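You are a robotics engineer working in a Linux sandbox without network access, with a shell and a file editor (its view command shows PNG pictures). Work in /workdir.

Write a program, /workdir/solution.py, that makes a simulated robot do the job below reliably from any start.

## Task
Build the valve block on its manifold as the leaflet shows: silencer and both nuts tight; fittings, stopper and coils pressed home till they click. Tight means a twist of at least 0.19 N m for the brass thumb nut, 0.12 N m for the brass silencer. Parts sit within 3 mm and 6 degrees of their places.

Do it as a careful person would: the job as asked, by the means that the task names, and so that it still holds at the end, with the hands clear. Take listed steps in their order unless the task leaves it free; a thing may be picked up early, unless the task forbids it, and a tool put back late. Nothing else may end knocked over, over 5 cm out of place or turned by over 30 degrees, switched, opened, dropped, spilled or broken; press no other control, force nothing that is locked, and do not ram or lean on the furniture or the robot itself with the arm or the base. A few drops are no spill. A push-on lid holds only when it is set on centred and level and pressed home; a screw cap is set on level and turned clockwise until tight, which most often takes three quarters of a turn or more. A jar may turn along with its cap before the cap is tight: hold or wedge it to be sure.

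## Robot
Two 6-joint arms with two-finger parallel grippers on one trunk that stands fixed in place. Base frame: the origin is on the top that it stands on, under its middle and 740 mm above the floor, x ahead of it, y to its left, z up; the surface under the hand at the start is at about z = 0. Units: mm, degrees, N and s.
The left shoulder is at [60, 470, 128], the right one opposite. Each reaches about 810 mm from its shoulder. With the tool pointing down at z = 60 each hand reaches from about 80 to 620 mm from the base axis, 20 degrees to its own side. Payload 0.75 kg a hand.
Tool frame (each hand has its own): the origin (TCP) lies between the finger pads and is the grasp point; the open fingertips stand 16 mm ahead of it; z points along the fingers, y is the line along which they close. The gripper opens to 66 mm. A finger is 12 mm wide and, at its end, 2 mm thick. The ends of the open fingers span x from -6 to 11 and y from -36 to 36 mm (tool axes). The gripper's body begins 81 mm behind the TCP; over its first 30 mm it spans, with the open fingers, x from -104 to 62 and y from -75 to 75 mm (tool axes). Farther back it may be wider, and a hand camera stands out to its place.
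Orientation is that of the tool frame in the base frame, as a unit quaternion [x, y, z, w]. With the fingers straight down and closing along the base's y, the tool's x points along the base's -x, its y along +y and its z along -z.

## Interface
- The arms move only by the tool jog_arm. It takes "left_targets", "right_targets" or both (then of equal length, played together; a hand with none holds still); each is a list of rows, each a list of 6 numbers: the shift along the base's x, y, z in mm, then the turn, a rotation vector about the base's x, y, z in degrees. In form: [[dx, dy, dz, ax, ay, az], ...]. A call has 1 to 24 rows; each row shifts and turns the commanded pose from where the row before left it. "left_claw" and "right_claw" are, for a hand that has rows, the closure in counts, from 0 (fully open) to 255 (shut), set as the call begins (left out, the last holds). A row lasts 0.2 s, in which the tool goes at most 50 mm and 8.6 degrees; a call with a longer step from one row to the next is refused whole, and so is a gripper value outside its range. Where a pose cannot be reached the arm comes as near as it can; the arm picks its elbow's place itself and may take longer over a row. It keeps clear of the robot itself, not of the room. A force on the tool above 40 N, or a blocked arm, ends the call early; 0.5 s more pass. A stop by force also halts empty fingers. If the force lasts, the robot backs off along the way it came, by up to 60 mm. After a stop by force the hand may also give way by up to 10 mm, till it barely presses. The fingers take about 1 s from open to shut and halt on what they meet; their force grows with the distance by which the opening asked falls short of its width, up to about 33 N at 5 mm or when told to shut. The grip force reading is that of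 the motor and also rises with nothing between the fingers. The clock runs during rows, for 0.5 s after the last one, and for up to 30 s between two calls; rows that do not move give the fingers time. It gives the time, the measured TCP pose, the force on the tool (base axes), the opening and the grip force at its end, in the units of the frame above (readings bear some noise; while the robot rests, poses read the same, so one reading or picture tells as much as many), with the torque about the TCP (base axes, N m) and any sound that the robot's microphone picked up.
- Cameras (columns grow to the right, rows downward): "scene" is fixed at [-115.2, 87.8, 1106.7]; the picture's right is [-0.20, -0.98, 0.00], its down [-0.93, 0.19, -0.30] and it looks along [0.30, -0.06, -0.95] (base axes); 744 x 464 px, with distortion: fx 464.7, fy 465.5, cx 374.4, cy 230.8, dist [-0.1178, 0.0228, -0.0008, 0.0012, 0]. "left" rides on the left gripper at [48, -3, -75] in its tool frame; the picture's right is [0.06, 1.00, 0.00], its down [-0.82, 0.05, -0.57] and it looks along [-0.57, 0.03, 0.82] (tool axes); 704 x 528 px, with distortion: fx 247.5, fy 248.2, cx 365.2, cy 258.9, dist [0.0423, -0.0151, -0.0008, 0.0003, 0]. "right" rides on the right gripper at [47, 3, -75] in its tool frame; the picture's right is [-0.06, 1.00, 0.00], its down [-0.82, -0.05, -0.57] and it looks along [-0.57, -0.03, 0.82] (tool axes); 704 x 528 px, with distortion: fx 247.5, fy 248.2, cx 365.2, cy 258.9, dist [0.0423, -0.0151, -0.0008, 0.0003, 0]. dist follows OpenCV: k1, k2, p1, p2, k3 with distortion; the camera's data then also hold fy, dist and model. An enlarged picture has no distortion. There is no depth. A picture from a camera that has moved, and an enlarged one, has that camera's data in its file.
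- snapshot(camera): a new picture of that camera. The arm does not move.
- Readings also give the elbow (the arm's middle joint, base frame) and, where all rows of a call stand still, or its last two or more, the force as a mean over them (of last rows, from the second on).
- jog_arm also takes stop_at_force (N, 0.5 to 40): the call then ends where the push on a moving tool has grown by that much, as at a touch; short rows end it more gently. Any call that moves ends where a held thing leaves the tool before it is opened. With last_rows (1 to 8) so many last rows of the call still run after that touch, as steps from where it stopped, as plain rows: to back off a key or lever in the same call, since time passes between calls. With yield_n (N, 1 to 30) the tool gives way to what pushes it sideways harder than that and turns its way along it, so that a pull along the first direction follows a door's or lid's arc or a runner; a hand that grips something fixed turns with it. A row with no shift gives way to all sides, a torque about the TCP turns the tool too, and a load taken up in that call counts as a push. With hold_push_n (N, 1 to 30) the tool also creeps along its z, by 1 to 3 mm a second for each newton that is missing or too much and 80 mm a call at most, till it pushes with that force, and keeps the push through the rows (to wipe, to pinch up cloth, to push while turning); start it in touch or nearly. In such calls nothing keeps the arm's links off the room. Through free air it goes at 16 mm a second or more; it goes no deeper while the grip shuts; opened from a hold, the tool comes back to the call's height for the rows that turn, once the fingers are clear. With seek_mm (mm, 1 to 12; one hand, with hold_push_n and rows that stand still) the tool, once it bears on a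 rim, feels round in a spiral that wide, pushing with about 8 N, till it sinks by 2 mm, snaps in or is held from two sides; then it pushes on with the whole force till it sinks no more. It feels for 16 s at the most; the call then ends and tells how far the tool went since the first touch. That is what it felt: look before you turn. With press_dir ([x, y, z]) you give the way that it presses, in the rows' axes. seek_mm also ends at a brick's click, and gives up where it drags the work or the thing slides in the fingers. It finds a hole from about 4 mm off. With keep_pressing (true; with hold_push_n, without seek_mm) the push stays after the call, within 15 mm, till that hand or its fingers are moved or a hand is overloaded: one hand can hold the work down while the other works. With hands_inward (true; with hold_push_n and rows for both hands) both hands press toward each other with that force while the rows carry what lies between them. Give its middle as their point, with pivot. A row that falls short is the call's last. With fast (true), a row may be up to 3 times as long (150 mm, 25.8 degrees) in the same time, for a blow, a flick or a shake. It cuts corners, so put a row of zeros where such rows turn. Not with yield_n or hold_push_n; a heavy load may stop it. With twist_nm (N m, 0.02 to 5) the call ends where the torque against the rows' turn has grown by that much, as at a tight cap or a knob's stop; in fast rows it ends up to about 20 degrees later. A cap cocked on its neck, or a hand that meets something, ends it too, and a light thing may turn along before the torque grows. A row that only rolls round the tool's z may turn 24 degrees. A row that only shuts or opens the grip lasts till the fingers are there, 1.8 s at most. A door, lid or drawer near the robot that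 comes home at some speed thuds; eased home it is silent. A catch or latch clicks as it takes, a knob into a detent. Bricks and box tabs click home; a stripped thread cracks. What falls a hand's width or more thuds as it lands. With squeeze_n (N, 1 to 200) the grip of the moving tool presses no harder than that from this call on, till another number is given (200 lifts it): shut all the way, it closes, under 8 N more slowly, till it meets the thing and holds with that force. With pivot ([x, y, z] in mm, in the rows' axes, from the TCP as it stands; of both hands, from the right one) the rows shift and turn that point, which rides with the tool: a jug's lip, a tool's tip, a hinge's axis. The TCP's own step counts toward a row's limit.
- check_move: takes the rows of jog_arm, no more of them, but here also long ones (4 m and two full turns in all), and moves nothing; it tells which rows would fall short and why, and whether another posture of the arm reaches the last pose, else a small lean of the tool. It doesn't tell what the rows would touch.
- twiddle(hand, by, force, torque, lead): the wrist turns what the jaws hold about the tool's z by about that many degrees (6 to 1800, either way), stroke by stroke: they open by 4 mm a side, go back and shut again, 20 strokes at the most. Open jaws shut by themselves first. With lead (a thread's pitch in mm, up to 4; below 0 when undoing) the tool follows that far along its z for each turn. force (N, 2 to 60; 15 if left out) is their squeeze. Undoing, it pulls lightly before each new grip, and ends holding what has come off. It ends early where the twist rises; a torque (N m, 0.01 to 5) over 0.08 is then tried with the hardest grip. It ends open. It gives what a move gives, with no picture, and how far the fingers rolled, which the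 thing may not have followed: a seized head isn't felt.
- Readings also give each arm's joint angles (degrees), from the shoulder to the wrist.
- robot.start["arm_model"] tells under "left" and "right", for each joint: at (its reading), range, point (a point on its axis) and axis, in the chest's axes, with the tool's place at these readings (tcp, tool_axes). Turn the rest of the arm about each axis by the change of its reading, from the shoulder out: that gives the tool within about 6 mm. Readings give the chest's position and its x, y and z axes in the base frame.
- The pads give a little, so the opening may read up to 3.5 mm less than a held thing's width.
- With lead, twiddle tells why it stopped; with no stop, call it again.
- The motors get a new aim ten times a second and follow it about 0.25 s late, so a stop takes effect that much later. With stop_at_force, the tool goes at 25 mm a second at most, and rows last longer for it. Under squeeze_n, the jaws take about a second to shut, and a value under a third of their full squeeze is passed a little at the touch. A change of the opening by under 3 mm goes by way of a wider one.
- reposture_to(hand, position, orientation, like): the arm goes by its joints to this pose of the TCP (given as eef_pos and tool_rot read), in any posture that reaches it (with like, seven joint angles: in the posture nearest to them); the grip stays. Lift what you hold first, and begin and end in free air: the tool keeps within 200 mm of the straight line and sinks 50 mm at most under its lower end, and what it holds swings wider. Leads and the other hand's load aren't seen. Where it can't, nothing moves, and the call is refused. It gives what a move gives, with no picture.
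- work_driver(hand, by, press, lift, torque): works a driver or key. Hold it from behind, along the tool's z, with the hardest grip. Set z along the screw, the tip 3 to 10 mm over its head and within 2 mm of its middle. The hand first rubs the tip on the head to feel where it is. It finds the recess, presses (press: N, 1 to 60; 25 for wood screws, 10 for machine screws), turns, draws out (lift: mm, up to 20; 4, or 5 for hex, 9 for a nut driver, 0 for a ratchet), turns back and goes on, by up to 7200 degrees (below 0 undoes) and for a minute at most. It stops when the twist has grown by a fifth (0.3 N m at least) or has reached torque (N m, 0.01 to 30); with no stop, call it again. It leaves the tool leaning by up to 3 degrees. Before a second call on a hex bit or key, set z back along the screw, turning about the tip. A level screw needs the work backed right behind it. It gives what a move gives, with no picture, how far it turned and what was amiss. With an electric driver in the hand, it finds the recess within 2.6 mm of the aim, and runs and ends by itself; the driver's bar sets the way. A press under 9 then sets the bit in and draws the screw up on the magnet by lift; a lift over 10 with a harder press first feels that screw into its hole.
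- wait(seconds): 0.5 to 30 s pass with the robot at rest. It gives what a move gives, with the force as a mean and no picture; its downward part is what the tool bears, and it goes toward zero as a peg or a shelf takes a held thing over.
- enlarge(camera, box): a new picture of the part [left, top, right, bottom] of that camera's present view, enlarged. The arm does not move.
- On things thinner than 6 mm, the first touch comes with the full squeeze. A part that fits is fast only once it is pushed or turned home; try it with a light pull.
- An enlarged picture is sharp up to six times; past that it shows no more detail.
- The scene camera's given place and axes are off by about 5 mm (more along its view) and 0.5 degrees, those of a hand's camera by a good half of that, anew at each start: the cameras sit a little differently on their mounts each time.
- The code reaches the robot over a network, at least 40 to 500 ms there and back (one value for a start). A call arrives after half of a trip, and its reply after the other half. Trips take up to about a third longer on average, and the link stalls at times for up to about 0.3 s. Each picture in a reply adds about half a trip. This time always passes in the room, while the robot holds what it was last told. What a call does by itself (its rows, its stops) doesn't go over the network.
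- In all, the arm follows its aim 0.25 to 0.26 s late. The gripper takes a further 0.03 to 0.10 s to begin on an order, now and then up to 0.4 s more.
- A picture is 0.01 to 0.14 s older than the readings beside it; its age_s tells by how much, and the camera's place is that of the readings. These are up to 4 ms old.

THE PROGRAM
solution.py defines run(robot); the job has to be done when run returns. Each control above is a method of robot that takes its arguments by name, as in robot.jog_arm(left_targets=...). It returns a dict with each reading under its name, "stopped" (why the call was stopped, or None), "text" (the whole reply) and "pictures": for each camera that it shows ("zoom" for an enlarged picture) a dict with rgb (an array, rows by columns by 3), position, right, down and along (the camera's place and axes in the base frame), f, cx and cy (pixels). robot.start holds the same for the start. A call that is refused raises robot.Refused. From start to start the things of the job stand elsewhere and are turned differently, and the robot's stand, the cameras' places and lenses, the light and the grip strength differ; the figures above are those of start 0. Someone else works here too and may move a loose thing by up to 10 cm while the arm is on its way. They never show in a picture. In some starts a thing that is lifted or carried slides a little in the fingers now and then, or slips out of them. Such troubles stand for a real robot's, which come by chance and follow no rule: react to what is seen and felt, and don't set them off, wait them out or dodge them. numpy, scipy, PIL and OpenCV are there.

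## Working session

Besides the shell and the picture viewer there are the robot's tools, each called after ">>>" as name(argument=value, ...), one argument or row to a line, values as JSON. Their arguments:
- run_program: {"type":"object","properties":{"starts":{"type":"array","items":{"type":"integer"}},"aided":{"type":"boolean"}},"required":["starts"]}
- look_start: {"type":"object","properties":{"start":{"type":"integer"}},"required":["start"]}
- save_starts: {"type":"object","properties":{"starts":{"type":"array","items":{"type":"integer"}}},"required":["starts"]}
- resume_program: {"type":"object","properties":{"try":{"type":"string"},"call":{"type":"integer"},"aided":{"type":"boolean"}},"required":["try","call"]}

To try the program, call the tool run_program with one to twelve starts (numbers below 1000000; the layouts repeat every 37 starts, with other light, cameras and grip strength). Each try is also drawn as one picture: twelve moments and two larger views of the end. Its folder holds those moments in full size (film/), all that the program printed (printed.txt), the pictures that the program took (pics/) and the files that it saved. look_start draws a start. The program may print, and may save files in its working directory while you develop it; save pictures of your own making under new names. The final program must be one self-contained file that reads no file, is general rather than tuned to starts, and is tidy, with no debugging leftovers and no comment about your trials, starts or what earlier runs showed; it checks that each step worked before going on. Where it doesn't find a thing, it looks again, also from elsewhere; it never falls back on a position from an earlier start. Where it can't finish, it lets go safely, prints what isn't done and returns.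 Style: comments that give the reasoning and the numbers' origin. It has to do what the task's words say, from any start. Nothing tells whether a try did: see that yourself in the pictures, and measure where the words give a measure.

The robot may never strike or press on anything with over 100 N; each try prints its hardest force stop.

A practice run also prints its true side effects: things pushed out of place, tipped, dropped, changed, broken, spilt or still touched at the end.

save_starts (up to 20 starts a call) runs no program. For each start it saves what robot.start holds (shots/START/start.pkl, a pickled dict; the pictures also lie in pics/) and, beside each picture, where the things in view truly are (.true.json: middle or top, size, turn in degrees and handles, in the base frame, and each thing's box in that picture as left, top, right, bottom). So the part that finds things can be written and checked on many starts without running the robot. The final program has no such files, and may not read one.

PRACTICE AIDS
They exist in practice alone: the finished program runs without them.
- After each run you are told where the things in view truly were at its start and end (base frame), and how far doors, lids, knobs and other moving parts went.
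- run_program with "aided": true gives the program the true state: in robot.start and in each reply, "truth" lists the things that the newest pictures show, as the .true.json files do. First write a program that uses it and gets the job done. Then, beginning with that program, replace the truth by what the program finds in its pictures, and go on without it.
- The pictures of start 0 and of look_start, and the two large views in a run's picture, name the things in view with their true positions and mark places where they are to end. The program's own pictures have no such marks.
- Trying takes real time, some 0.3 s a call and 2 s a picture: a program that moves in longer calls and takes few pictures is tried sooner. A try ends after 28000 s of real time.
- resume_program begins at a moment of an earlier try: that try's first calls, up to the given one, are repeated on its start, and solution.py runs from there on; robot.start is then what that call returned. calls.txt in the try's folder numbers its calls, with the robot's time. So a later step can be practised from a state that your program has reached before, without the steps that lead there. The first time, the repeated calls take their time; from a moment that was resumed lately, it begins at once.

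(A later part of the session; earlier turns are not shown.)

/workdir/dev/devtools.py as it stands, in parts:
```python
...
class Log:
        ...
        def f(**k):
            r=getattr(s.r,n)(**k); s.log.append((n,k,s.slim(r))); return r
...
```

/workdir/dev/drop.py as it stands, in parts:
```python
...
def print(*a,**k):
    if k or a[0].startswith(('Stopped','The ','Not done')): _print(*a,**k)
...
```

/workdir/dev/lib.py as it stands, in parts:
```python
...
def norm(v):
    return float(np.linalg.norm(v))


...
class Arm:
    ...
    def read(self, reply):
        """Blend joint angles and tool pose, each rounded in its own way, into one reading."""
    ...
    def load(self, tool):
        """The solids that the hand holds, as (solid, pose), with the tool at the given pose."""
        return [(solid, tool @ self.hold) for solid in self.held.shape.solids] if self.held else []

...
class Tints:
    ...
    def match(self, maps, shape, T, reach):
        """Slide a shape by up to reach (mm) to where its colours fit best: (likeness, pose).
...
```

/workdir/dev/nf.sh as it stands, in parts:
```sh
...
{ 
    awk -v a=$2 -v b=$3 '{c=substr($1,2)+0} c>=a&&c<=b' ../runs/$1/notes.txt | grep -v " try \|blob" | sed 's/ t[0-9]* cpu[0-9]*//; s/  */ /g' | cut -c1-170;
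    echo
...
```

```bash
cd /workdir/dev; awk '{c=substr($1,2)+0} c>=711&&c<=935' ../runs/031_start204/notes.txt | sed 's/ t[0-9]* cpu[0-9]*//; s/  */ /g' | grep -v "try \(coil\|strap\|rack\|thumb\)\|blob \(black\|dark\|orange\)" | cut -c1-150; cat near.py; cat pic.py
```

```text
c711 == blanking block blanking block @(213.9 374.1 0.8 h138 t0) left lean 0.00 w 22 cost 8.67 home
c715 pinpoint blanking block 0.80 0.89 @(214.3 374.3 0.8 h138 t0) [-0.08 -0.36 0.05 -0.07 0.25 0.15]
c718 gripped blanking block [0.92 0.5 0.76] 21.00 33.10
c722 TROUBLE the blanking block slipped out of the fingers
c728 try blanking block 0.95 0.56 1.00 False @(222.7 405.9 9.9 h47 t90)
c728 try blanking block 0.95 0.56 1.00 False @(222.8 405.9 9.9 h47 t90)
c728 try blanking block 0.76 0.23 1.00 False @(226.8 404.9 28.1 h-44 t90)
c728 try blanking block 0.78 0.25 1.00 False @(248.9 388.2 27.5 h136 t90)
c728 try blanking block 0.76 0.42 1.00 False @(229.8 412.6 -4.2 h137 t1)
c728 try blanking block 0.69 0.52 1.00 False @(231.3 414.1 6.2 h137 t1)
c728 blob white [232. 418. 15.] 29.74 blanking block
c737 == blanking block blanking block @(222.8 405.9 9.9 h47 t90) left lean 55.00 w 56 cost 54.73 @(380.0 150.0 0.0 h180 t0)
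c741 pinpoint blanking block 0.73 0.91 @(241.6 425.4 11.6 h-133 t89) [ 0.05 0.03 0.3 0.06 -0.08 -0.01]
c741 try blanking block 0.90 0.74 1.00 False @(241.5 425.4 11.5 h-133 t90)
c741 try blanking block 0.90 0.73 1.00 False @(241.5 425.4 11.5 h-133 t89)
c741 try blanking block 0.61 0.85 1.00 False @(234.0 417.3 -5.2 h137 t1)
c741 try blanking block 0.71 0.82 1.00 False @(218.9 432.0 23.7 h-43 t90)
c741 try blanking block 0.72 0.83 1.00 False @(239.2 413.1 23.4 h137 t90)
c741 blob white [232. 415. 12.] 14.46 blanking block
c741 TROUBLE the blanking block does not lie as it seemed to
c760 == blanking block blanking block @(241.6 425.4 11.6 h-133 t89) left lean 110.00 w 56 cost 100.20 @(122.0 186.9 10.9 h-150 t90)
c765 pinpoint blanking block 0.67 0.80 @(222.5 404.3 11.7 h47 t92) [ 0.01 0.03 -0.05 0.03 -0.11 0.1 ]
c765 try blanking block 0.47 0.22 1.00 False @(226.2 451.6 29.5 h-44 t90)
c765 try blanking block 0.75 0.17 1.00 False @(232.3 444.2 27.7 h-43 t90)
c765 try blanking block 0.72 0.50 1.00 False @(238.9 419.4 1.9 h137 t1)
c765 try blanking block 0.81 0.67 1.00 False @(222.6 404.4 11.6 h47 t91)
c765 try blanking block 0.80 0.68 1.00 False @(222.5 404.3 11.7 h47 t92)
c765 try blanking block 0.77 0.46 1.00 False @(234.4 417.0 -5.5 h137 t0)
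c765 blob white [232. 414. 11.] 14.46 blanking block
c765 TROUBLE the blanking block does not lie as it seemed to
c776 == blanking block blanking block @(222.5 404.3 11.7 h47 t92) left lean 55.00 w 56 cost 55.33 @(380.0 150.0 0.0 h180 t0)
c781 pinpoint blanking block 0.71 0.88 @(222.7 405.3 12.0 h47 t92) [ 0.38 -0.88 0.19 0.41 -0.07 -0.12]
c781 try blanking block 0.91 0.56 1.00 False @(241.4 425.4 11.0 h-133 t90)
c781 try blanking block 0.90 0.59 1.00 False @(222.4 405.1 11.2 h47 t90)
c781 try blanking block 0.43 0.26 1.00 False @(216.4 434.4 29.5 h-44 t90)
c781 try blanking block 0.62 0.59 1.00 False @(217.9 433.9 25.7 h-43 t90)
c781 try blanking block 0.67 0.69 1.00 False @(233.9 417.4 -5.4 h137 t0)
c781 try blanking block 0.60 0.60 1.00 False @(235.8 416.1 3.6 h137 t1)
c781 blob white [232. 415. 11.] 14.46 blanking block
c784 gripped blanking block [-1.22 0.18 -0.04] 55.00 33.20
c789 in hand blanking block 0.91 346 [ 0.48 0.87 5.64 0.06 13.88 0.08] 55.00
c793 in hand blanking block 0.92 285 [ 0.46 -0.25 -0.65 0.14 0.1 0.21] 55.00
c798 set down blanking block [ 2.95 -0.31 5.57 -0.69 0.25 0.69]
c802 == blanking block blanking block @(376.1 167.7 10.9 h60 t90) left lean 90.00 w 56 cost 91.50 @(122.0 186.9 10.9 h-150 t90)
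c804 blob white [384. 210. 15.] 12.91 None
c805 pinpoint blanking block 0.46 0.46 @(396.6 195.9 6.6 h-128 t90) [-4.94 1.71 -2.33 -0.01 0.11 -1.2 ]
c805 try blanking block 0.66 0.22 1.00 False @(363.4 192.4 24.9 h-37 t90)
c805 try blanking block 0.60 0.39 1.00 False @(391.7 188.5 -0.7 h143 t0)
c805 try blanking block 0.62 0.27 1.00 False @(362.2 186.7 29.1 h-32 t91)
c805 try blanking block 0.50 0.45 1.00 False @(396.5 192.3 13.5 h-128 t90)
c805 try blanking block 0.47 0.40 1.00 False @(395.5 195.7 8.7 h-128 t90)
c805 try blanking block 0.60 0.40 1.00 False @(391.7 188.1 0.2 h143 t0)
c805 blob white [388. 185. 7.] 14.46 None
c805 TROUBLE no blanking block is to be made out at its place
c811 try blanking block 0.79 0.14 1.00 False @(381.4 180.8 27.9 h138 t90)
c811 try blanking block 0.77 0.16 1.00 False @(379.3 179.7 28.3 h134 t90)
c811 try blanking block 0.72 0.34 1.00 False @(390.2 186.9 0.9 h144 t0)
c811 try blanking block 0.42 0.29 1.00 False @(393.6 193.5 10.7 h-125 t90)
c811 try blanking block 0.74 0.34 1.00 False @(385.7 173.2 12.0 h54 t90)
c811 try blanking block 0.72 0.33 1.00 False @(390.1 186.9 1.0 h144 t0)
c811 blob white [394. 186. 15.] 32.45 None
c813 blob red [279. 14. 15.] 3.43 None
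c818 try blanking block 0.68 0.27 1.00 False @(387.7 183.5 2.4 h141 t1)
c818 try blanking block 0.71 0.28 1.00 False @(388.0 184.1 1.5 h141 t1)
c818 try blanking block 0.72 0.10 1.00 False @(369.5 186.2 26.7 h138 t90)
c818 try blanking block 0.80 0.15 1.00 False @(374.7 179.9 27.1 h135 t90)
c818 try blanking block 0.49 0.27 1.00 False @(395.2 196.6 11.0 h-130 t90)
c818 try blanking block 0.47 0.33 1.00 False @(397.6 193.0 13.3 h-130 t90)
c818 blob white [396. 186. 15.] 32.07 None
c822 try blanking block 0.66 0.53 1.00 False @(391.1 190.6 -0.0 h154 t0)
c822 try blanking block 0.76 0.26 1.00 False @(371.2 188.2 26.7 h71 t90)
c822 try blanking block 0.76 0.24 1.00 False @(371.4 188.6 27.4 h71 t90)
c822 try blanking block 0.72 0.41 1.00 False @(380.3 169.6 10.3 h65 t90)
c822 try blanking block 0.71 0.41 1.00 False @(380.4 169.8 11.0 h65 t90)
c822 try blanking block 0.51 0.32 1.00 False @(386.5 181.9 2.0 h154 t0)
c822 blob white [390. 180. 15.] 32.49 blanking block
c823 blob white [371. 173. 15.] 11.88 None
c826 == blanking block blanking block @(391.1 190.6 -0.0 h154 t0) left lean 0.00 w 56 cost 5.57 home
c829 pinpoint blanking block 0.48 0.76 @(392.5 189.7 0.3 h153 t0) [-1.73 0.23 0.27 -0.29 -0.04 -0.55]
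c829 try blanking block 0.29 0.42 1.00 False @(387.8 181.6 2.7 h154 t0)
c829 try blanking block 0.29 0.42 1.00 False @(387.8 181.6 2.8 h154 t0)
c829 try blanking block 0.75 0.21 1.00 False @(413.3 186.2 29.2 h154 t90)
c829 try blanking block 0.75 0.22 1.00 False @(413.3 186.7 30.3 h154 t90)
c829 try blanking block 0.72 0.45 1.00 False @(383.8 169.7 15.2 h66 t90)
c829 try blanking block 0.69 0.46 1.00 False @(383.7 169.2 14.1 h66 t90)
c829 blob white [393. 190. 14.] 14.46 None
c832 gripped blanking block [ 0.67 -0.28 0.56] 58.90 32.50
c832 TROUBLE the fingers shut to 59 mm on the blanking block
c839 try blanking block 0.69 0.35 1.00 False @(389.4 183.6 -0.8 h160 t1)
c839 try blanking block 0.75 0.19 1.00 False @(391.2 213.1 28.7 h162 t90)
c839 try blanking block 0.76 0.15 1.00 False @(382.9 214.4 27.8 h153 t90)
c839 try blanking block 0.69 0.34 1.00 False @(388.8 184.5 0.1 h160 t0)
c839 try blanking block 0.37 0.31 1.00 False @(385.1 179.5 7.6 h71 t90)
c839 try blanking block 0.70 0.29 1.00 False @(384.7 163.9 12.6 h72 t90)
c839 blob white [392. 176. 15.] 34.62 None
c842 try blanking block 0.60 0.37 1.00 True @(390.0 183.1 -2.5 h154 t0)
c842 try blanking block 0.72 0.20 1.00 True @(361.5 215.3 27.7 h-26 t90)
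c842 try blanking block 0.68 0.22 1.00 True @(359.7 212.2 28.3 h-27 t90)
c842 try blanking block 0.51 0.32 1.00 True @(387.3 183.5 7.8 h154 t0)
c842 try blanking block 0.73 0.40 1.00 True @(384.7 167.0 9.7 h65 t90)
c842 try blanking block 0.73 0.41 1.00 True @(384.7 166.8 9.4 h65 t90)
c842 blob white [392. 180. 15.] 33.37 None
c847 try blanking block 0.67 0.47 1.00 False @(388.9 184.8 0.4 h156 t0)
c847 try blanking block 0.78 0.16 1.00 False @(401.6 179.3 28.0 h63 t90)
c847 try blanking block 0.79 0.19 1.00 False @(402.2 178.6 28.5 h67 t90)
c847 try blanking block 0.68 0.43 1.00 False @(390.2 183.0 -2.1 h156 t0)
c847 try blanking block 0.77 0.47 1.00 False @(381.9 167.7 12.2 h67 t90)
c847 try blanking block 0.77 0.48 1.00 False @(381.8 167.7 12.1 h67 t90)
c847 blob white [389. 178. 15.] 32.26 None
c850 try blanking block 0.76 0.57 1.00 False @(380.8 173.0 9.7 h58 t90)
c850 try blanking block 0.72 0.58 1.00 False @(387.2 169.0 11.0 h59 t90)
c850 try blanking block 0.24 0.38 1.00 False @(398.2 187.2 -0.7 h147 t0)
c850 try blanking block 0.35 0.38 1.00 False @(373.5 178.7 28.5 h60 t90)
c850 try blanking block 0.16 0.50 1.00 False @(376.8 216.4 28.1 h-115 t90)
c850 try blanking block 0.23 0.37 1.00 False @(398.6 186.9 -2.1 h147 t0)
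c850 blob white [392. 183. 15.] 33.43 blanking block
c851 == blanking block blanking block @(380.8 173.0 9.7 h58 t90) left lean 90.00 w 56 cost 91.56 @(122.0 186.9 10.9 h-150 t90)
c855 pinpoint blanking block 0.47 0.41 @(394.7 192.1 11.0 h-127 t90) [-6.63 -5.54 0.56 0.04 0.05 0.05]
c855 try blanking block 0.40 0.47 1.00 False @(394.7 192.1 11.3 h-127 t90)
c855 try blanking block 0.41 0.39 1.00 False @(394.2 195.4 7.3 h-127 t90)
c855 try blanking block 0.77 0.19 1.00 False @(391.9 172.9 26.9 h145 t90)
c855 try blanking block 0.68 0.37 1.00 False @(390.8 185.3 2.0 h145 t0)
c855 try blanking block 0.79 0.21 1.00 False @(368.9 189.8 24.7 h-36 t90)
c855 try blanking block 0.63 0.39 1.00 False @(391.3 183.6 6.8 h145 t0)
c855 blob white [386. 181. 11.] 14.46 None
c855 TROUBLE no blanking block is to be made out at its place
c861 try blanking block 0.77 0.16 1.00 False @(379.5 179.6 27.7 h134 t90)
c861 try blanking block 0.78 0.17 1.00 False @(379.5 179.8 27.9 h134 t90)
c861 try blanking block 0.72 0.32 1.00 False @(390.1 186.7 0.9 h144 t0)
c861 try blanking block 0.76 0.36 1.00 False @(385.7 173.3 12.0 h54 t90)
c861 try blanking block 0.40 0.34 1.00 False @(393.9 193.1 9.2 h-126 t90)
c861 try blanking block 0.72 0.32 1.00 False @(390.1 186.8 0.7 h144 t0)
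c861 blob white [395. 185. 15.] 33.06 None
c862 blob red [278. 14. 15.] 3.44 None
c866 try blanking block 0.77 0.48 1.00 False @(384.2 170.0 10.4 h59 t91)
c866 try blanking block 0.77 0.45 1.00 False @(384.6 169.7 9.0 h60 t91)
c866 try blanking block 0.64 0.14 1.00 False @(364.7 213.1 27.7 h-81 t90)
c866 try blanking block 0.61 0.53 1.00 False @(390.3 185.8 -0.4 h149 t1)
c866 try blanking block 0.58 0.20 1.00 False @(373.2 206.7 28.5 h-91 t90)
c866 try blanking block 0.60 0.53 1.00 False @(390.1 185.9 0.7 h149 t1)
c866 blob white [393. 181. 15.] 34.25 None
c871 blob red [250. 15. 15.] 3.29 None
c873 try blanking block 0.69 0.27 1.00 False @(388.2 183.2 2.3 h141 t1)
c873 try blanking block 0.70 0.28 1.00 False @(388.3 183.7 1.3 h141 t1)
c873 try blanking block 0.74 0.11 1.00 False @(369.4 185.7 27.2 h138 t90)
c873 try blanking block 0.80 0.14 1.00 False @(374.6 179.5 27.7 h135 t90)
c873 try blanking block 0.49 0.28 1.00 False @(395.2 196.3 11.1 h-130 t90)
c873 try blanking block 0.25 0.25 1.00 False @(410.2 201.2 13.6 h-131 t90)
c873 blob white [396. 187. 15.] 32.29 None
c879 try blanking block 0.72 0.28 1.00 False @(392.9 184.3 -0.2 h137 t0)
c879 try blanking block 0.76 0.17 1.00 False @(379.4 168.5 28.2 h137 t90)
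c879 try blanking block 0.73 0.28 1.00 False @(392.8 184.3 -0.1 h137 t1)
c879 try blanking block 0.77 0.19 1.00 False @(379.5 168.5 27.9 h137 t90)
c879 try blanking block 0.57 0.29 1.00 False @(397.9 197.0 12.1 h-134 t90)
c879 try blanking block 0.56 0.28 1.00 False @(398.4 197.1 11.5 h-134 t90)
c879 blob white [398. 188. 15.] 31.41 None
c887 study blanking block 4 1.50 1.25 0.69 846 @(381.7 170.8 22.1 h60 t99)
c887 == blanking block blanking block @(381.7 170.8 22.1 h60 t99) left lean 110.00 w 56 cost 106.79 @(122.0 186.9 10.9 h-150 t90)
c890 pinpoint blanking block 0.61 0.92 @(381.3 171.1 22.1 h61 t99) [ 0.36 0.44 0.03 0.05 -0.02 0.45]
c893 gripped blanking block [-0.26 -0.96 -0.66] 55.50 32.80
c898 in hand blanking block 0.65 365 [ 0.09 1.1 -0.16 0.43 2.73 -0.47] 55.40
c903 set down blanking block [-0.89 1.96 0.23 0.63 0.11 -0.55]
c907 == blanking block blanking block @(121.1 188.9 10.9 h-150 t90) left lean 55.00 w 56 cost 54.74 @(380.0 150.0 0.0 h180 t0)
c910 pinpoint blanking block 0.89 0.93 @(122.1 190.6 10.7 h-151 t91) [ 2.07 0.31 -0.47 -0.45 -0.88 -0.96]
c913 gripped blanking block [-0.42 -0.81 0.58] 55.40 32.60
c917 in hand blanking block 0.91 343 [ 0.78 0.79 6.49 0.74 13.71 0.35] 55.00
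c921 in hand blanking block 0.92 287 [ 0.49 -0.13 -0.69 0.1 0.12 0.18] 55.00
c926 set down blanking block [ 3.3 0.9 5.51 -0.19 0.59 0.58]
c930 == blanking block blanking block @(376.5 168.9 10.9 h60 t90) left lean 90.00 w 56 cost 91.49 @(122.0 186.9 10.9 h-150 t90)
c932 blob white [384. 211. 15.] 12.38 None
c933 pinpoint blanking block 0.45 0.46 @(396.9 197.1 6.4 h-128 t90) [-4.97 1.76 -2.38 -0.01 0.12 -1.21]
c933 try blanking block 0.58 0.40 1.00 False @(392.0 189.5 -0.4 h143 t0)
c933 try blanking block 0.66 0.23 1.00 False @(363.7 193.4 24.3 h-37 t90)
c933 try blanking block 0.66 0.29 1.00 False @(364.1 188.2 31.5 h-39 t91)
c933 try blanking block 0.87 0.40 1.00 False @(382.6 178.2 12.7 h52 t90)
c933 try blanking block 0.46 0.43 1.00 False @(396.7 197.1 6.9 h-128 t90)
c933 try blanking block 0.58 0.39 1.00 False @(392.0 189.4 0.1 h143 t0)
c933 blob white [388. 186. 6.] 14.46 None
c933 TROUBLE no blanking block is to be made out at its place
# near.py run:call:x,y,z[:radius] ...  crop of the sharpest picture after a call that shows a point (base frame)
from draw import *
import sys
ims=[]
for spec in sys.argv[1:]:
    r,cs,p,*rad=spec.split(':');R=Run(r);a,b=map(int,cs.split('-'));p=vec(*map(float,p.split(',')));rad=float(rad[0]) if rad else 60
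    best=[]
    for j,pic in enumerate(R.pics):
        if a<=pic[0]<=b:
            v=R.view(j)
            if v.inside(v.project(p),15) and carry(inv(v.T),p)[2]>0 and not v.hidden(p[None],v.blockers,5)[0]: best.append((v.scale_at(p),j))
    if not best: print('none',spec);continue
    j=max(best)[1];v=R.view(j);s=v.scale_at(p)*rad;c=v.project(p);k=170/s
    im=cv2.warpAffine(v.rgb,np.array([[k,0,170-k*c[0]],[0,k,170-k*c[1]]]),(340,340),flags=cv2.INTER_AREA);cv2.putText(im,'%s c%d'%(r[4:].replace('start','s'),R.pics[j][0]),(3,16),0,.55,(255,0,0),2);ims.append(im)
save(grid(ims,4))
# pic.py scale cols run:c,c,c run:c ...   pictures by call number (the last picture at or before it)
from draw import *
import sys
sc,cols=float(sys.argv[1]),int(sys.argv[2]);ims=[]
for spec in sys.argv[3:]:
    r,cs=spec.split(':');R=Run(r)
    for c in cs.split(','):
        if '-' in c: a,b=map(int,c.split('-'));js=[j for j,p in enumerate(R.pics) if a<=p[0]<=b]
        else: js=[max(j for j,p in enumerate(R.pics) if p[0]<=int(c))]
        for j in js:
            im=cv2.resize(R.view(j).rgb,None,fx=sc,fy=sc,interpolation=cv2.INTER_AREA);cv2.putText(im,'%s c%d'%(r[4:].replace('start','s'),R.pics[j][0]),(3,16),0,.55,(255,0,0),2);ims.append(im)
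save(grid(ims,cols))
```

```bash
cd /workdir/dev; python3 pic.py 0.5 4 031_start204:728,741,781,789,793,800-805,811,822,829,850,890,898
```

```text
(no output)
```

View /tmp/m.png

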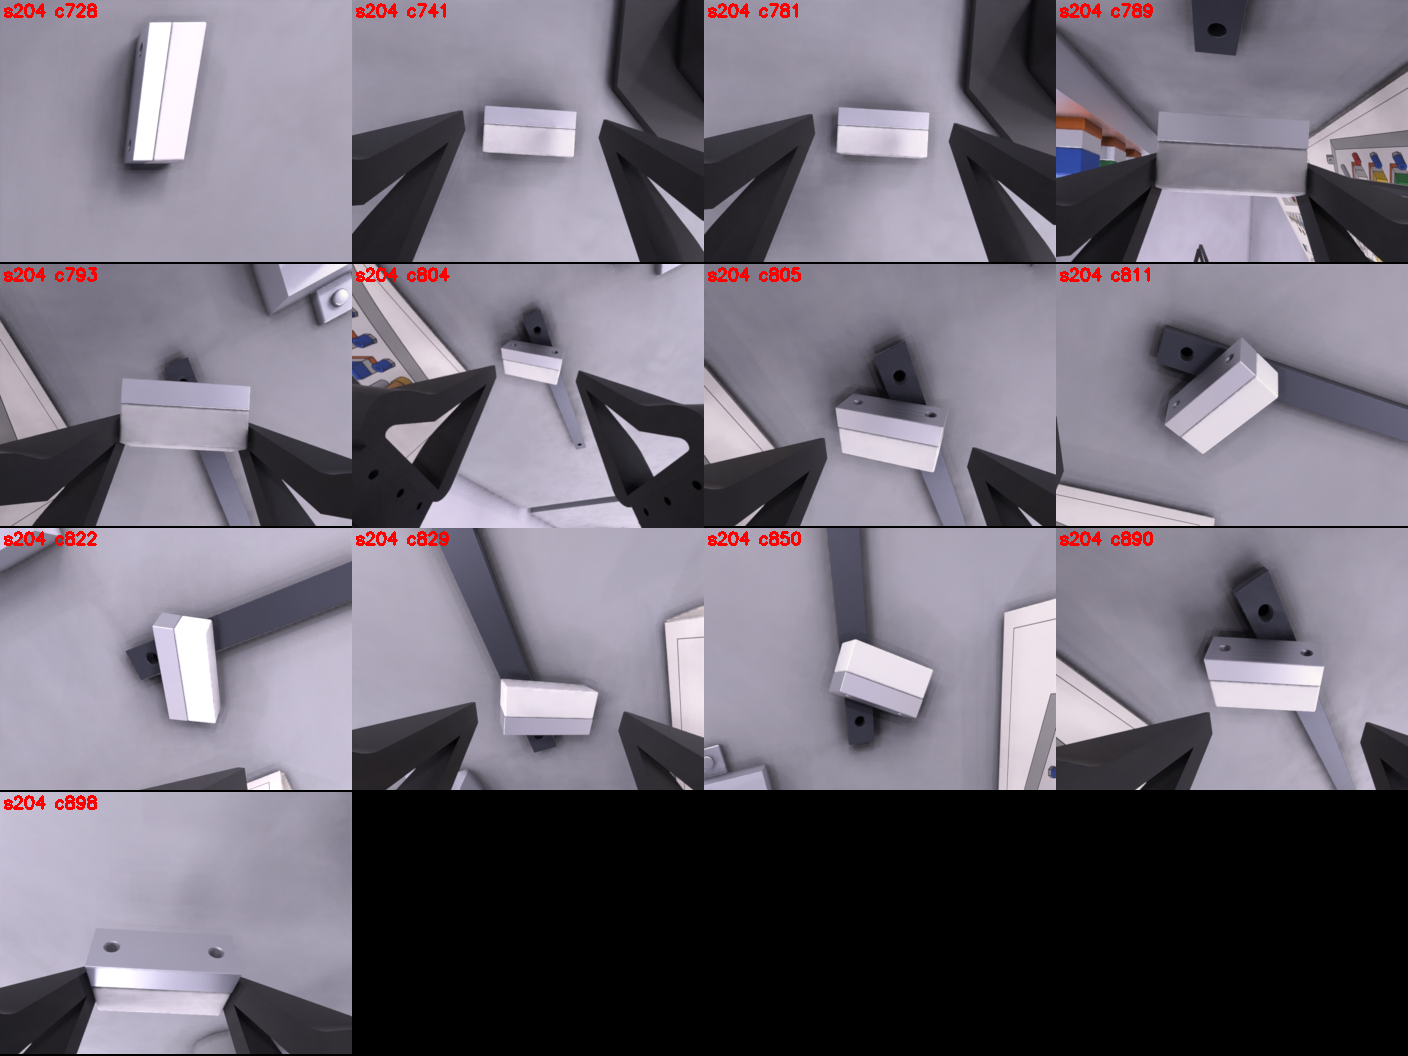

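```bash
cd /workdir/dev; grep -n "try strap\|try rack\|blob dark" ../runs/031_start204/notes.txt | sed 's/ t[0-9]* cpu[0-9]*//; s/  */ /g' | awk '{c=substr($1,index($1,"c")+1)+0} c<=800' | cut -c1-120 | head -70; python3 - <<'E'
import pickle,glob
for d in sorted(glob.glob('/workdir/runs/031_start*')):
    fs=sorted(glob.glob(d+'/state_*.pkl'),key=lambda f:int(f.split('_')[-1][:-4]))
    st=pickle.load(open(fs[0],'rb'));print(d[-8:],fs[0][-12:],len(st['things']),[n for n in ('strap','rack') if n not in [t[0] for t in st['things']]])
E
```

```text
4:c40 try rack 0.99 0.84 0.98 True @(180.5 -244.1 0.3 h-0 t0)
5:c40 try rack 0.99 0.84 0.98 True @(180.5 -244.1 0.3 h180 t0)
6:c40 try strap 0.92 0.27 0.00 True @(170.7 -244.2 0.5 h-0 t0)
7:c40 try strap 0.92 0.29 0.00 True @(170.8 -244.3 0.7 h180 t0)
8:c40 try strap 0.90 0.11 0.00 True @(178.5 -244.5 9.2 h176 t90)
9:c40 try strap 0.90 0.12 0.00 True @(168.0 -243.6 9.2 h-4 t90)
10:c40 blob dark [ 183. -251. 15.] 102.26 rack
41:c52 try strap 0.32 0.24 0.00 False @(51.6 31.8 -0.0 h2 t0)
42:c52 blob dark [51. 92. 15.] 34.87 None
54:c56 try strap 0.52 0.45 1.00 False @(186.0 40.9 1.0 h-0 t0)
55:c56 try strap 0.37 0.25 1.00 False @(193.0 58.0 1.0 h176 t0)
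56:c56 try strap 0.67 0.55 1.00 False @(175.2 51.3 9.2 h0 t90)
57:c56 try strap 0.66 0.44 1.00 False @(185.2 50.3 9.2 h180 t90)
58:c56 blob dark [165. -33. 15.] 43.48 None
66:c58 try strap 0.52 0.48 1.00 False @(186.0 34.0 0.6 h-0 t0)
67:c58 try strap 0.36 0.27 1.00 False @(192.4 34.3 1.4 h176 t0)
68:c58 try strap 0.43 0.30 1.00 False @(184.5 28.6 10.1 h-0 t90)
69:c58 try strap 0.40 0.35 1.00 False @(194.7 26.4 10.6 h180 t90)
70:c58 blob dark [177. 75. 15.] 58.48 strap
start200 state_78.pkl 27 []
start201 tate_113.pkl 27 []
start202 state_87.pkl 27 []
start203 state_82.pkl 27 []
start204 tate_105.pkl 27 []
start205 state_83.pkl 27 []
start206 state_96.pkl 27 []
start207 state_82.pkl 27 []
start208 state_95.pkl 27 []
start209 tate_103.pkl 27 []
_start49 state_99.pkl 27 []
_start79 state_94.pkl 27 []
```

```bash
cd /workdir/dev; python3 pic.py 0.7 3 031_start204:55-58; python3 - <<'E'
import pickle,glob,numpy as np
np.set_printoptions(suppress=True,precision=1)
for f in sorted(glob.glob('/workdir/runs/031_start204/state_*.pkl'),key=lambda f:int(f.split('_')[-1][:-4])):
    st=pickle.load(open(f,'rb'));print(f[-13:],[(T[:3,3],T[2,2].round(1)) for n,T in st['things'] if n in('strap','manifold')])
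E
```

```text
state_105.pkl [(array([263. ,  30.4,  26. ]), np.float64(1.0)), (array([186. ,  34. ,   0.6]), np.float64(1.0))]
state_300.pkl [(array([263. ,  30.4,  26. ]), np.float64(1.0)), (array([186. ,  34. ,   0.6]), np.float64(1.0))]
state_335.pkl [(array([263. ,  30.4,  26. ]), np.float64(1.0)), (array([186. ,  34. ,   0.6]), np.float64(1.0))]
state_360.pkl [(array([263. ,  30.4,  26. ]), np.float64(1.0)), (array([186. ,  34. ,   0.6]), np.float64(1.0))]
state_389.pkl [(array([263. ,  30.4,  26. ]), np.float64(1.0)), (array([186. ,  34. ,   0.6]), np.float64(1.0))]
state_410.pkl [(array([263. ,  30.4,  26. ]), np.float64(1.0)), (array([186. ,  34. ,   0.6]), np.float64(1.0))]
state_434.pkl [(array([263. ,  30.4,  26. ]), np.float64(1.0)), (array([186. ,  34. ,   0.6]), np.float64(1.0))]
state_457.pkl [(array([263. ,  30.4,  26. ]), np.float64(1.0)), (array([186. ,  34. ,   0.6]), np.float64(1.0))]
state_540.pkl [(array([263. ,  30.4,  26. ]), np.float64(1.0)), (array([186. ,  34. ,   0.6]), np.float64(1.0))]
state_571.pkl [(array([263. ,  30.4,  26. ]), np.float64(1.0)), (array([186. ,  34. ,   0.6]), np.float64(1.0))]
state_609.pkl [(array([263. ,  30.4,  26. ]), np.float64(1.0)), (array([186. ,  34. ,   0.6]), np.float64(1.0))]
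state_646.pkl [(array([263. ,  30.4,  26. ]), np.float64(1.0)), (array([186. ,  34. ,   0.6]), np.float64(1.0))]
state_684.pkl [(array([263. ,  30.4,  26. ]), np.float64(1.0)), (array([186. ,  34. ,   0.6]), np.float64(1.0))]
```

View /tmp/m.png

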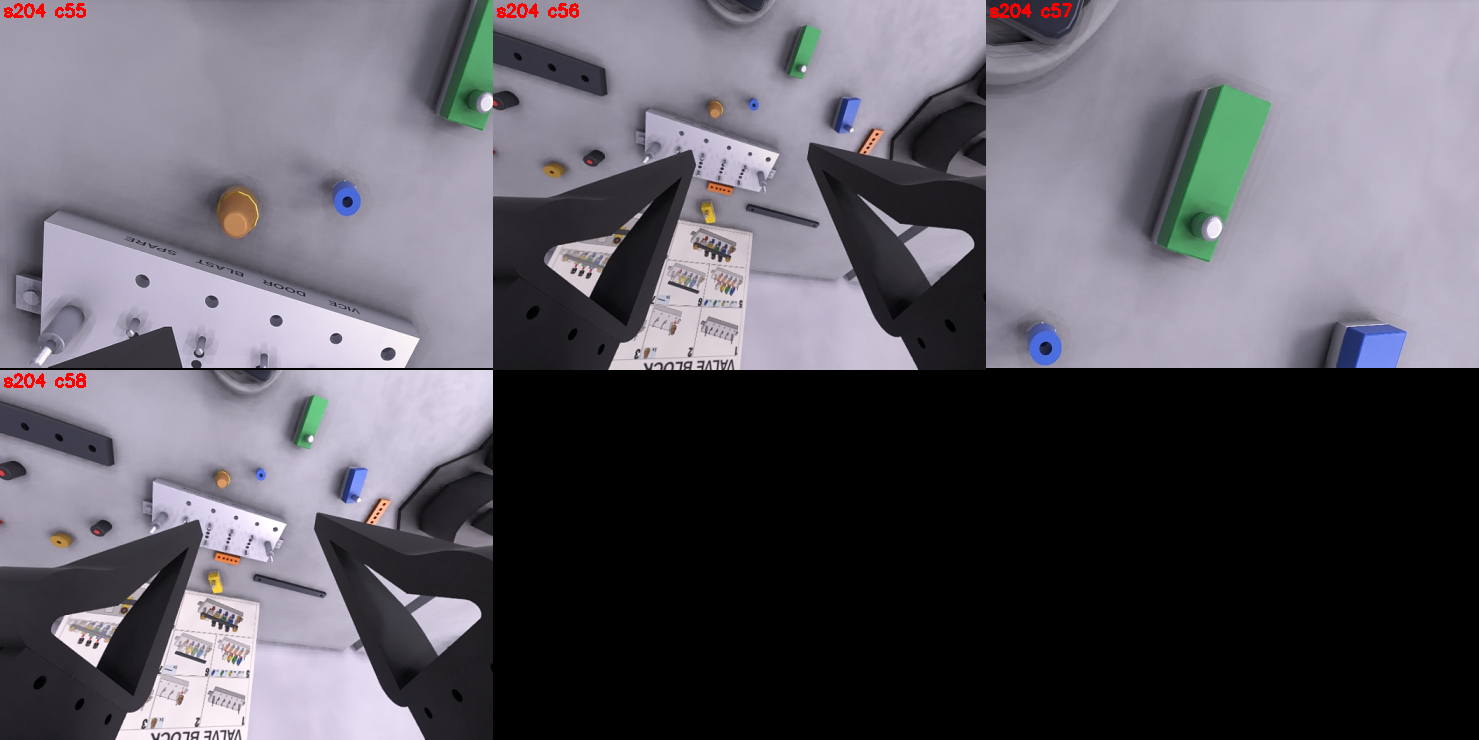

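```bash
cd /workdir/dev; ls ../runs/031_start204; cat > finds.py <<'E'
# scores of accepted finds, and whether a later pinpoint confirmed them
import re,glob,sys,collections,numpy as np
rows=collections.defaultdict(list)
for d in sorted(sum([glob.glob('/workdir/runs/%s_*'%r) for r in sys.argv[1:]],[])):
    try: L=open(d+'/notes.txt').read().splitlines()
    except: continue
    tries=[];pins=[(int(m[1]),m[2],np.array(list(map(float,m.group(4,5))))) for m in (re.match(r'c(\d+) .*pinpoint (\D+) ([\d.]+) [-\d.]+ @\((\S+) (\S+)',l) for l in L) if m and float(m[3])>.6]
    for l in L:
        m=re.match(r'c(\d+) .* try (\D+?) ([-\d.]+) ([\d.]+) ([\d.]+) (\w+) @\((\S+) (\S+) (\S+) h(\S+) t(\d+)',l)
        if m: tries.append(m);continue
        m=re.match(r'c(\d+) .* blob \w+ \[.*\] [\d.]+ (.*)',l)
        if m:
            if m[2]!='None':
                t=max((t for t in tries if t[2]==m[2]),key=lambda t:float(t[3])+float(t[4])-.14*(int(t[11])>20));p=np.array([float(t[7]),float(t[8])])
                ok=any(c>=int(m[1]) and n==m[2] and np.linalg.norm(q-p)<25 for c,n,q in pins)
                rows[m[2]].append((float(t[3])+float(t[4]),float(t[3]),float(t[4]),ok,d.split('/')[-1],m[1],t[11]))
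            tries=[]
for k,v in rows.items():
    v.sort();print('##',k,len(v),'unconfirmed',sum(not r[3] for r in v))
    for r in v[:7]: print('   %.2f (%.2f %.2f)'%r[:3],*r[3:])
E
python3 finds.py 025 027 029 031 | cut -c1-80 | paste - - | column -t -s$'\t'
```

```text
cal.pkl
calls.txt
film
film.png
log.pkl
notes.txt
pics
printed.txt
solution.py
state_105.pkl
state_300.pkl
state_335.pkl
state_360.pkl
state_389.pkl
state_410.pkl
state_434.pkl
state_457.pkl
state_540.pkl
state_571.pkl
state_609.pkl
state_646.pkl
state_684.pklbash: column: command not found
```

```bash
cd /workdir/dev; python3 finds.py 025 027 029 031 | cut -c1-80 | paste - -
```

```text
## rack 48 unconfirmed 48	   1.72 (0.99 0.73) False 031_start203 38 0
   1.78 (0.99 0.79) False 029_start33 37 0	   1.78 (1.00 0.78) False 029_start39 38 0
   1.79 (1.00 0.79) False 027_start23 37 0	   1.80 (0.99 0.81) False 029_start30 39 0
   1.81 (1.00 0.81) False 031_start202 68 0	   1.82 (0.98 0.84) False 027_start30 39 0
## coil 188 unconfirmed 27	   1.09 (0.51 0.58) False 029_start30 1306 0
   1.13 (0.52 0.61) True 027_start30 987 1	   1.23 (0.55 0.68) True 027_start26 46 0
   1.24 (0.59 0.65) True 027_start30 54 0	   1.29 (0.59 0.70) False 029_start30 56 0
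   1.30 (0.57 0.73) True 025_start8 944 0	   1.34 (0.58 0.76) True 027_start26 991 0
## fitting 147 unconfirmed 0	   1.61 (0.87 0.74) True 031_start205 82 0
   1.61 (0.90 0.71) True 027_start29 41 0	   1.61 (0.92 0.69) True 031_start201 38 0
   1.64 (0.93 0.71) True 029_start34 38 0	   1.65 (0.92 0.73) True 031_start208 61 0
   1.66 (0.94 0.72) True 029_start1 42 0	   1.66 (0.92 0.74) True 029_start30 330 0
## silencer 91 unconfirmed 23	   1.41 (0.91 0.50) False 029_start42 109 0
   1.42 (0.90 0.52) False 031_start49 118 0	   1.43 (0.92 0.51) False 031_start79 97 0
   1.46 (0.91 0.55) False 031_start202 99 0	   1.47 (0.92 0.55) False 025_start17 99 0
   1.47 (0.92 0.55) False 029_start4 95 0	   1.48 (0.85 0.63) False 029_start30 58 0
## thumb nut 99 unconfirmed 5	   1.66 (0.95 0.71) True 029_start42 846 0
   1.67 (0.97 0.70) True 027_start30 87 0	   1.73 (0.97 0.76) True 031_start200 47 0
   1.74 (0.90 0.84) True 029_start1 52 0	   1.75 (0.90 0.85) True 025_start1 52 0
   1.75 (0.97 0.78) True 029_start30 89 0	   1.76 (0.88 0.88) True 031_start208 41 0
## seal 199 unconfirmed 4	   1.43 (0.61 0.82) True 027_start28 60 0
   1.67 (0.91 0.76) True 027_start27 60 0	   1.67 (0.91 0.76) True 031_start49 54 0
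   1.70 (0.93 0.77) True 027_start12 54 0	   1.71 (0.94 0.77) True 031_start208 80 0
   1.73 (0.92 0.81) True 027_start21 67 0	   1.73 (0.95 0.78) True 029_start36 361 0
## blanking block 67 unconfirmed 5	   1.11 (0.63 0.48) False 031_start204 982 0
   1.19 (0.66 0.53) True 031_start204 822 0	   1.33 (0.76 0.57) True 031_start204 850 90
   1.36 (0.67 0.69) True 031_start204 781 0	   1.48 (0.81 0.67) True 031_start204 765 91
   1.50 (0.69 0.81) True 031_start204 1042 91	   1.51 (0.95 0.56) True 031_start204 728 90
## yellow valve 63 unconfirmed 0	   1.40 (0.86 0.54) True 029_start22 65 0
   1.41 (0.88 0.53) True 031_start200 59 1	   1.42 (0.72 0.70) True 029_start35 50 0
   1.42 (0.86 0.56) True 027_start22 66 1	   1.43 (0.86 0.57) True 029_start30 80 0
   1.44 (0.86 0.58) True 031_start207 66 1	   1.45 (0.87 0.58) True 027_start30 79 0
## strap 49 unconfirmed 1	   1.00 (0.52 0.48) False 031_start204 58 0
   1.71 (0.99 0.72) True 029_start33 66 0	   1.71 (1.00 0.71) True 027_start24 95 0
   1.72 (1.00 0.72) True 031_start209 93 0	   1.74 (0.99 0.75) True 025_start6 73 0
   1.74 (1.00 0.74) True 025_start15 64 0	   1.76 (0.99 0.77) True 025_start1 70 0
## green valve 71 unconfirmed 4	   1.29 (0.77 0.52) True 031_start206 81 1
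   1.36 (0.85 0.51) True 025_start2 58 0	   1.37 (0.89 0.48) True 031_start209 78 0
   1.38 (0.83 0.55) True 027_start23 56 0	   1.41 (0.83 0.58) True 029_start33 69 1
   1.42 (0.87 0.55) True 027_start24 66 0	   1.43 (0.84 0.59) True 027_start29 52 0
## blue valve 86 unconfirmed 2	   1.37 (0.87 0.50) True 029_start22 69 0
   1.38 (0.85 0.53) True 027_start27 56 0	   1.38 (0.88 0.50) True 029_start4 69 1
   1.39 (0.89 0.50) True 031_start79 56 1	   1.40 (0.82 0.58) True 027_start26 62 1
   1.40 (0.83 0.57) True 025_start8 63 0	   1.40 (0.84 0.56) True 027_start28 84 1
## stopper 73 unconfirmed 2	   1.53 (0.93 0.60) True 029_start39 321 0
   1.54 (0.91 0.63) True 029_start39 39 0	   1.54 (0.94 0.60) True 025_start3 44 89
   1.54 (0.94 0.60) True 029_start22 353 0	   1.56 (0.91 0.65) True 029_start12 59 0
   1.56 (0.93 0.63) True 027_start28 53 0	   1.56 (0.95 0.61) True 025_start16 88 0
```

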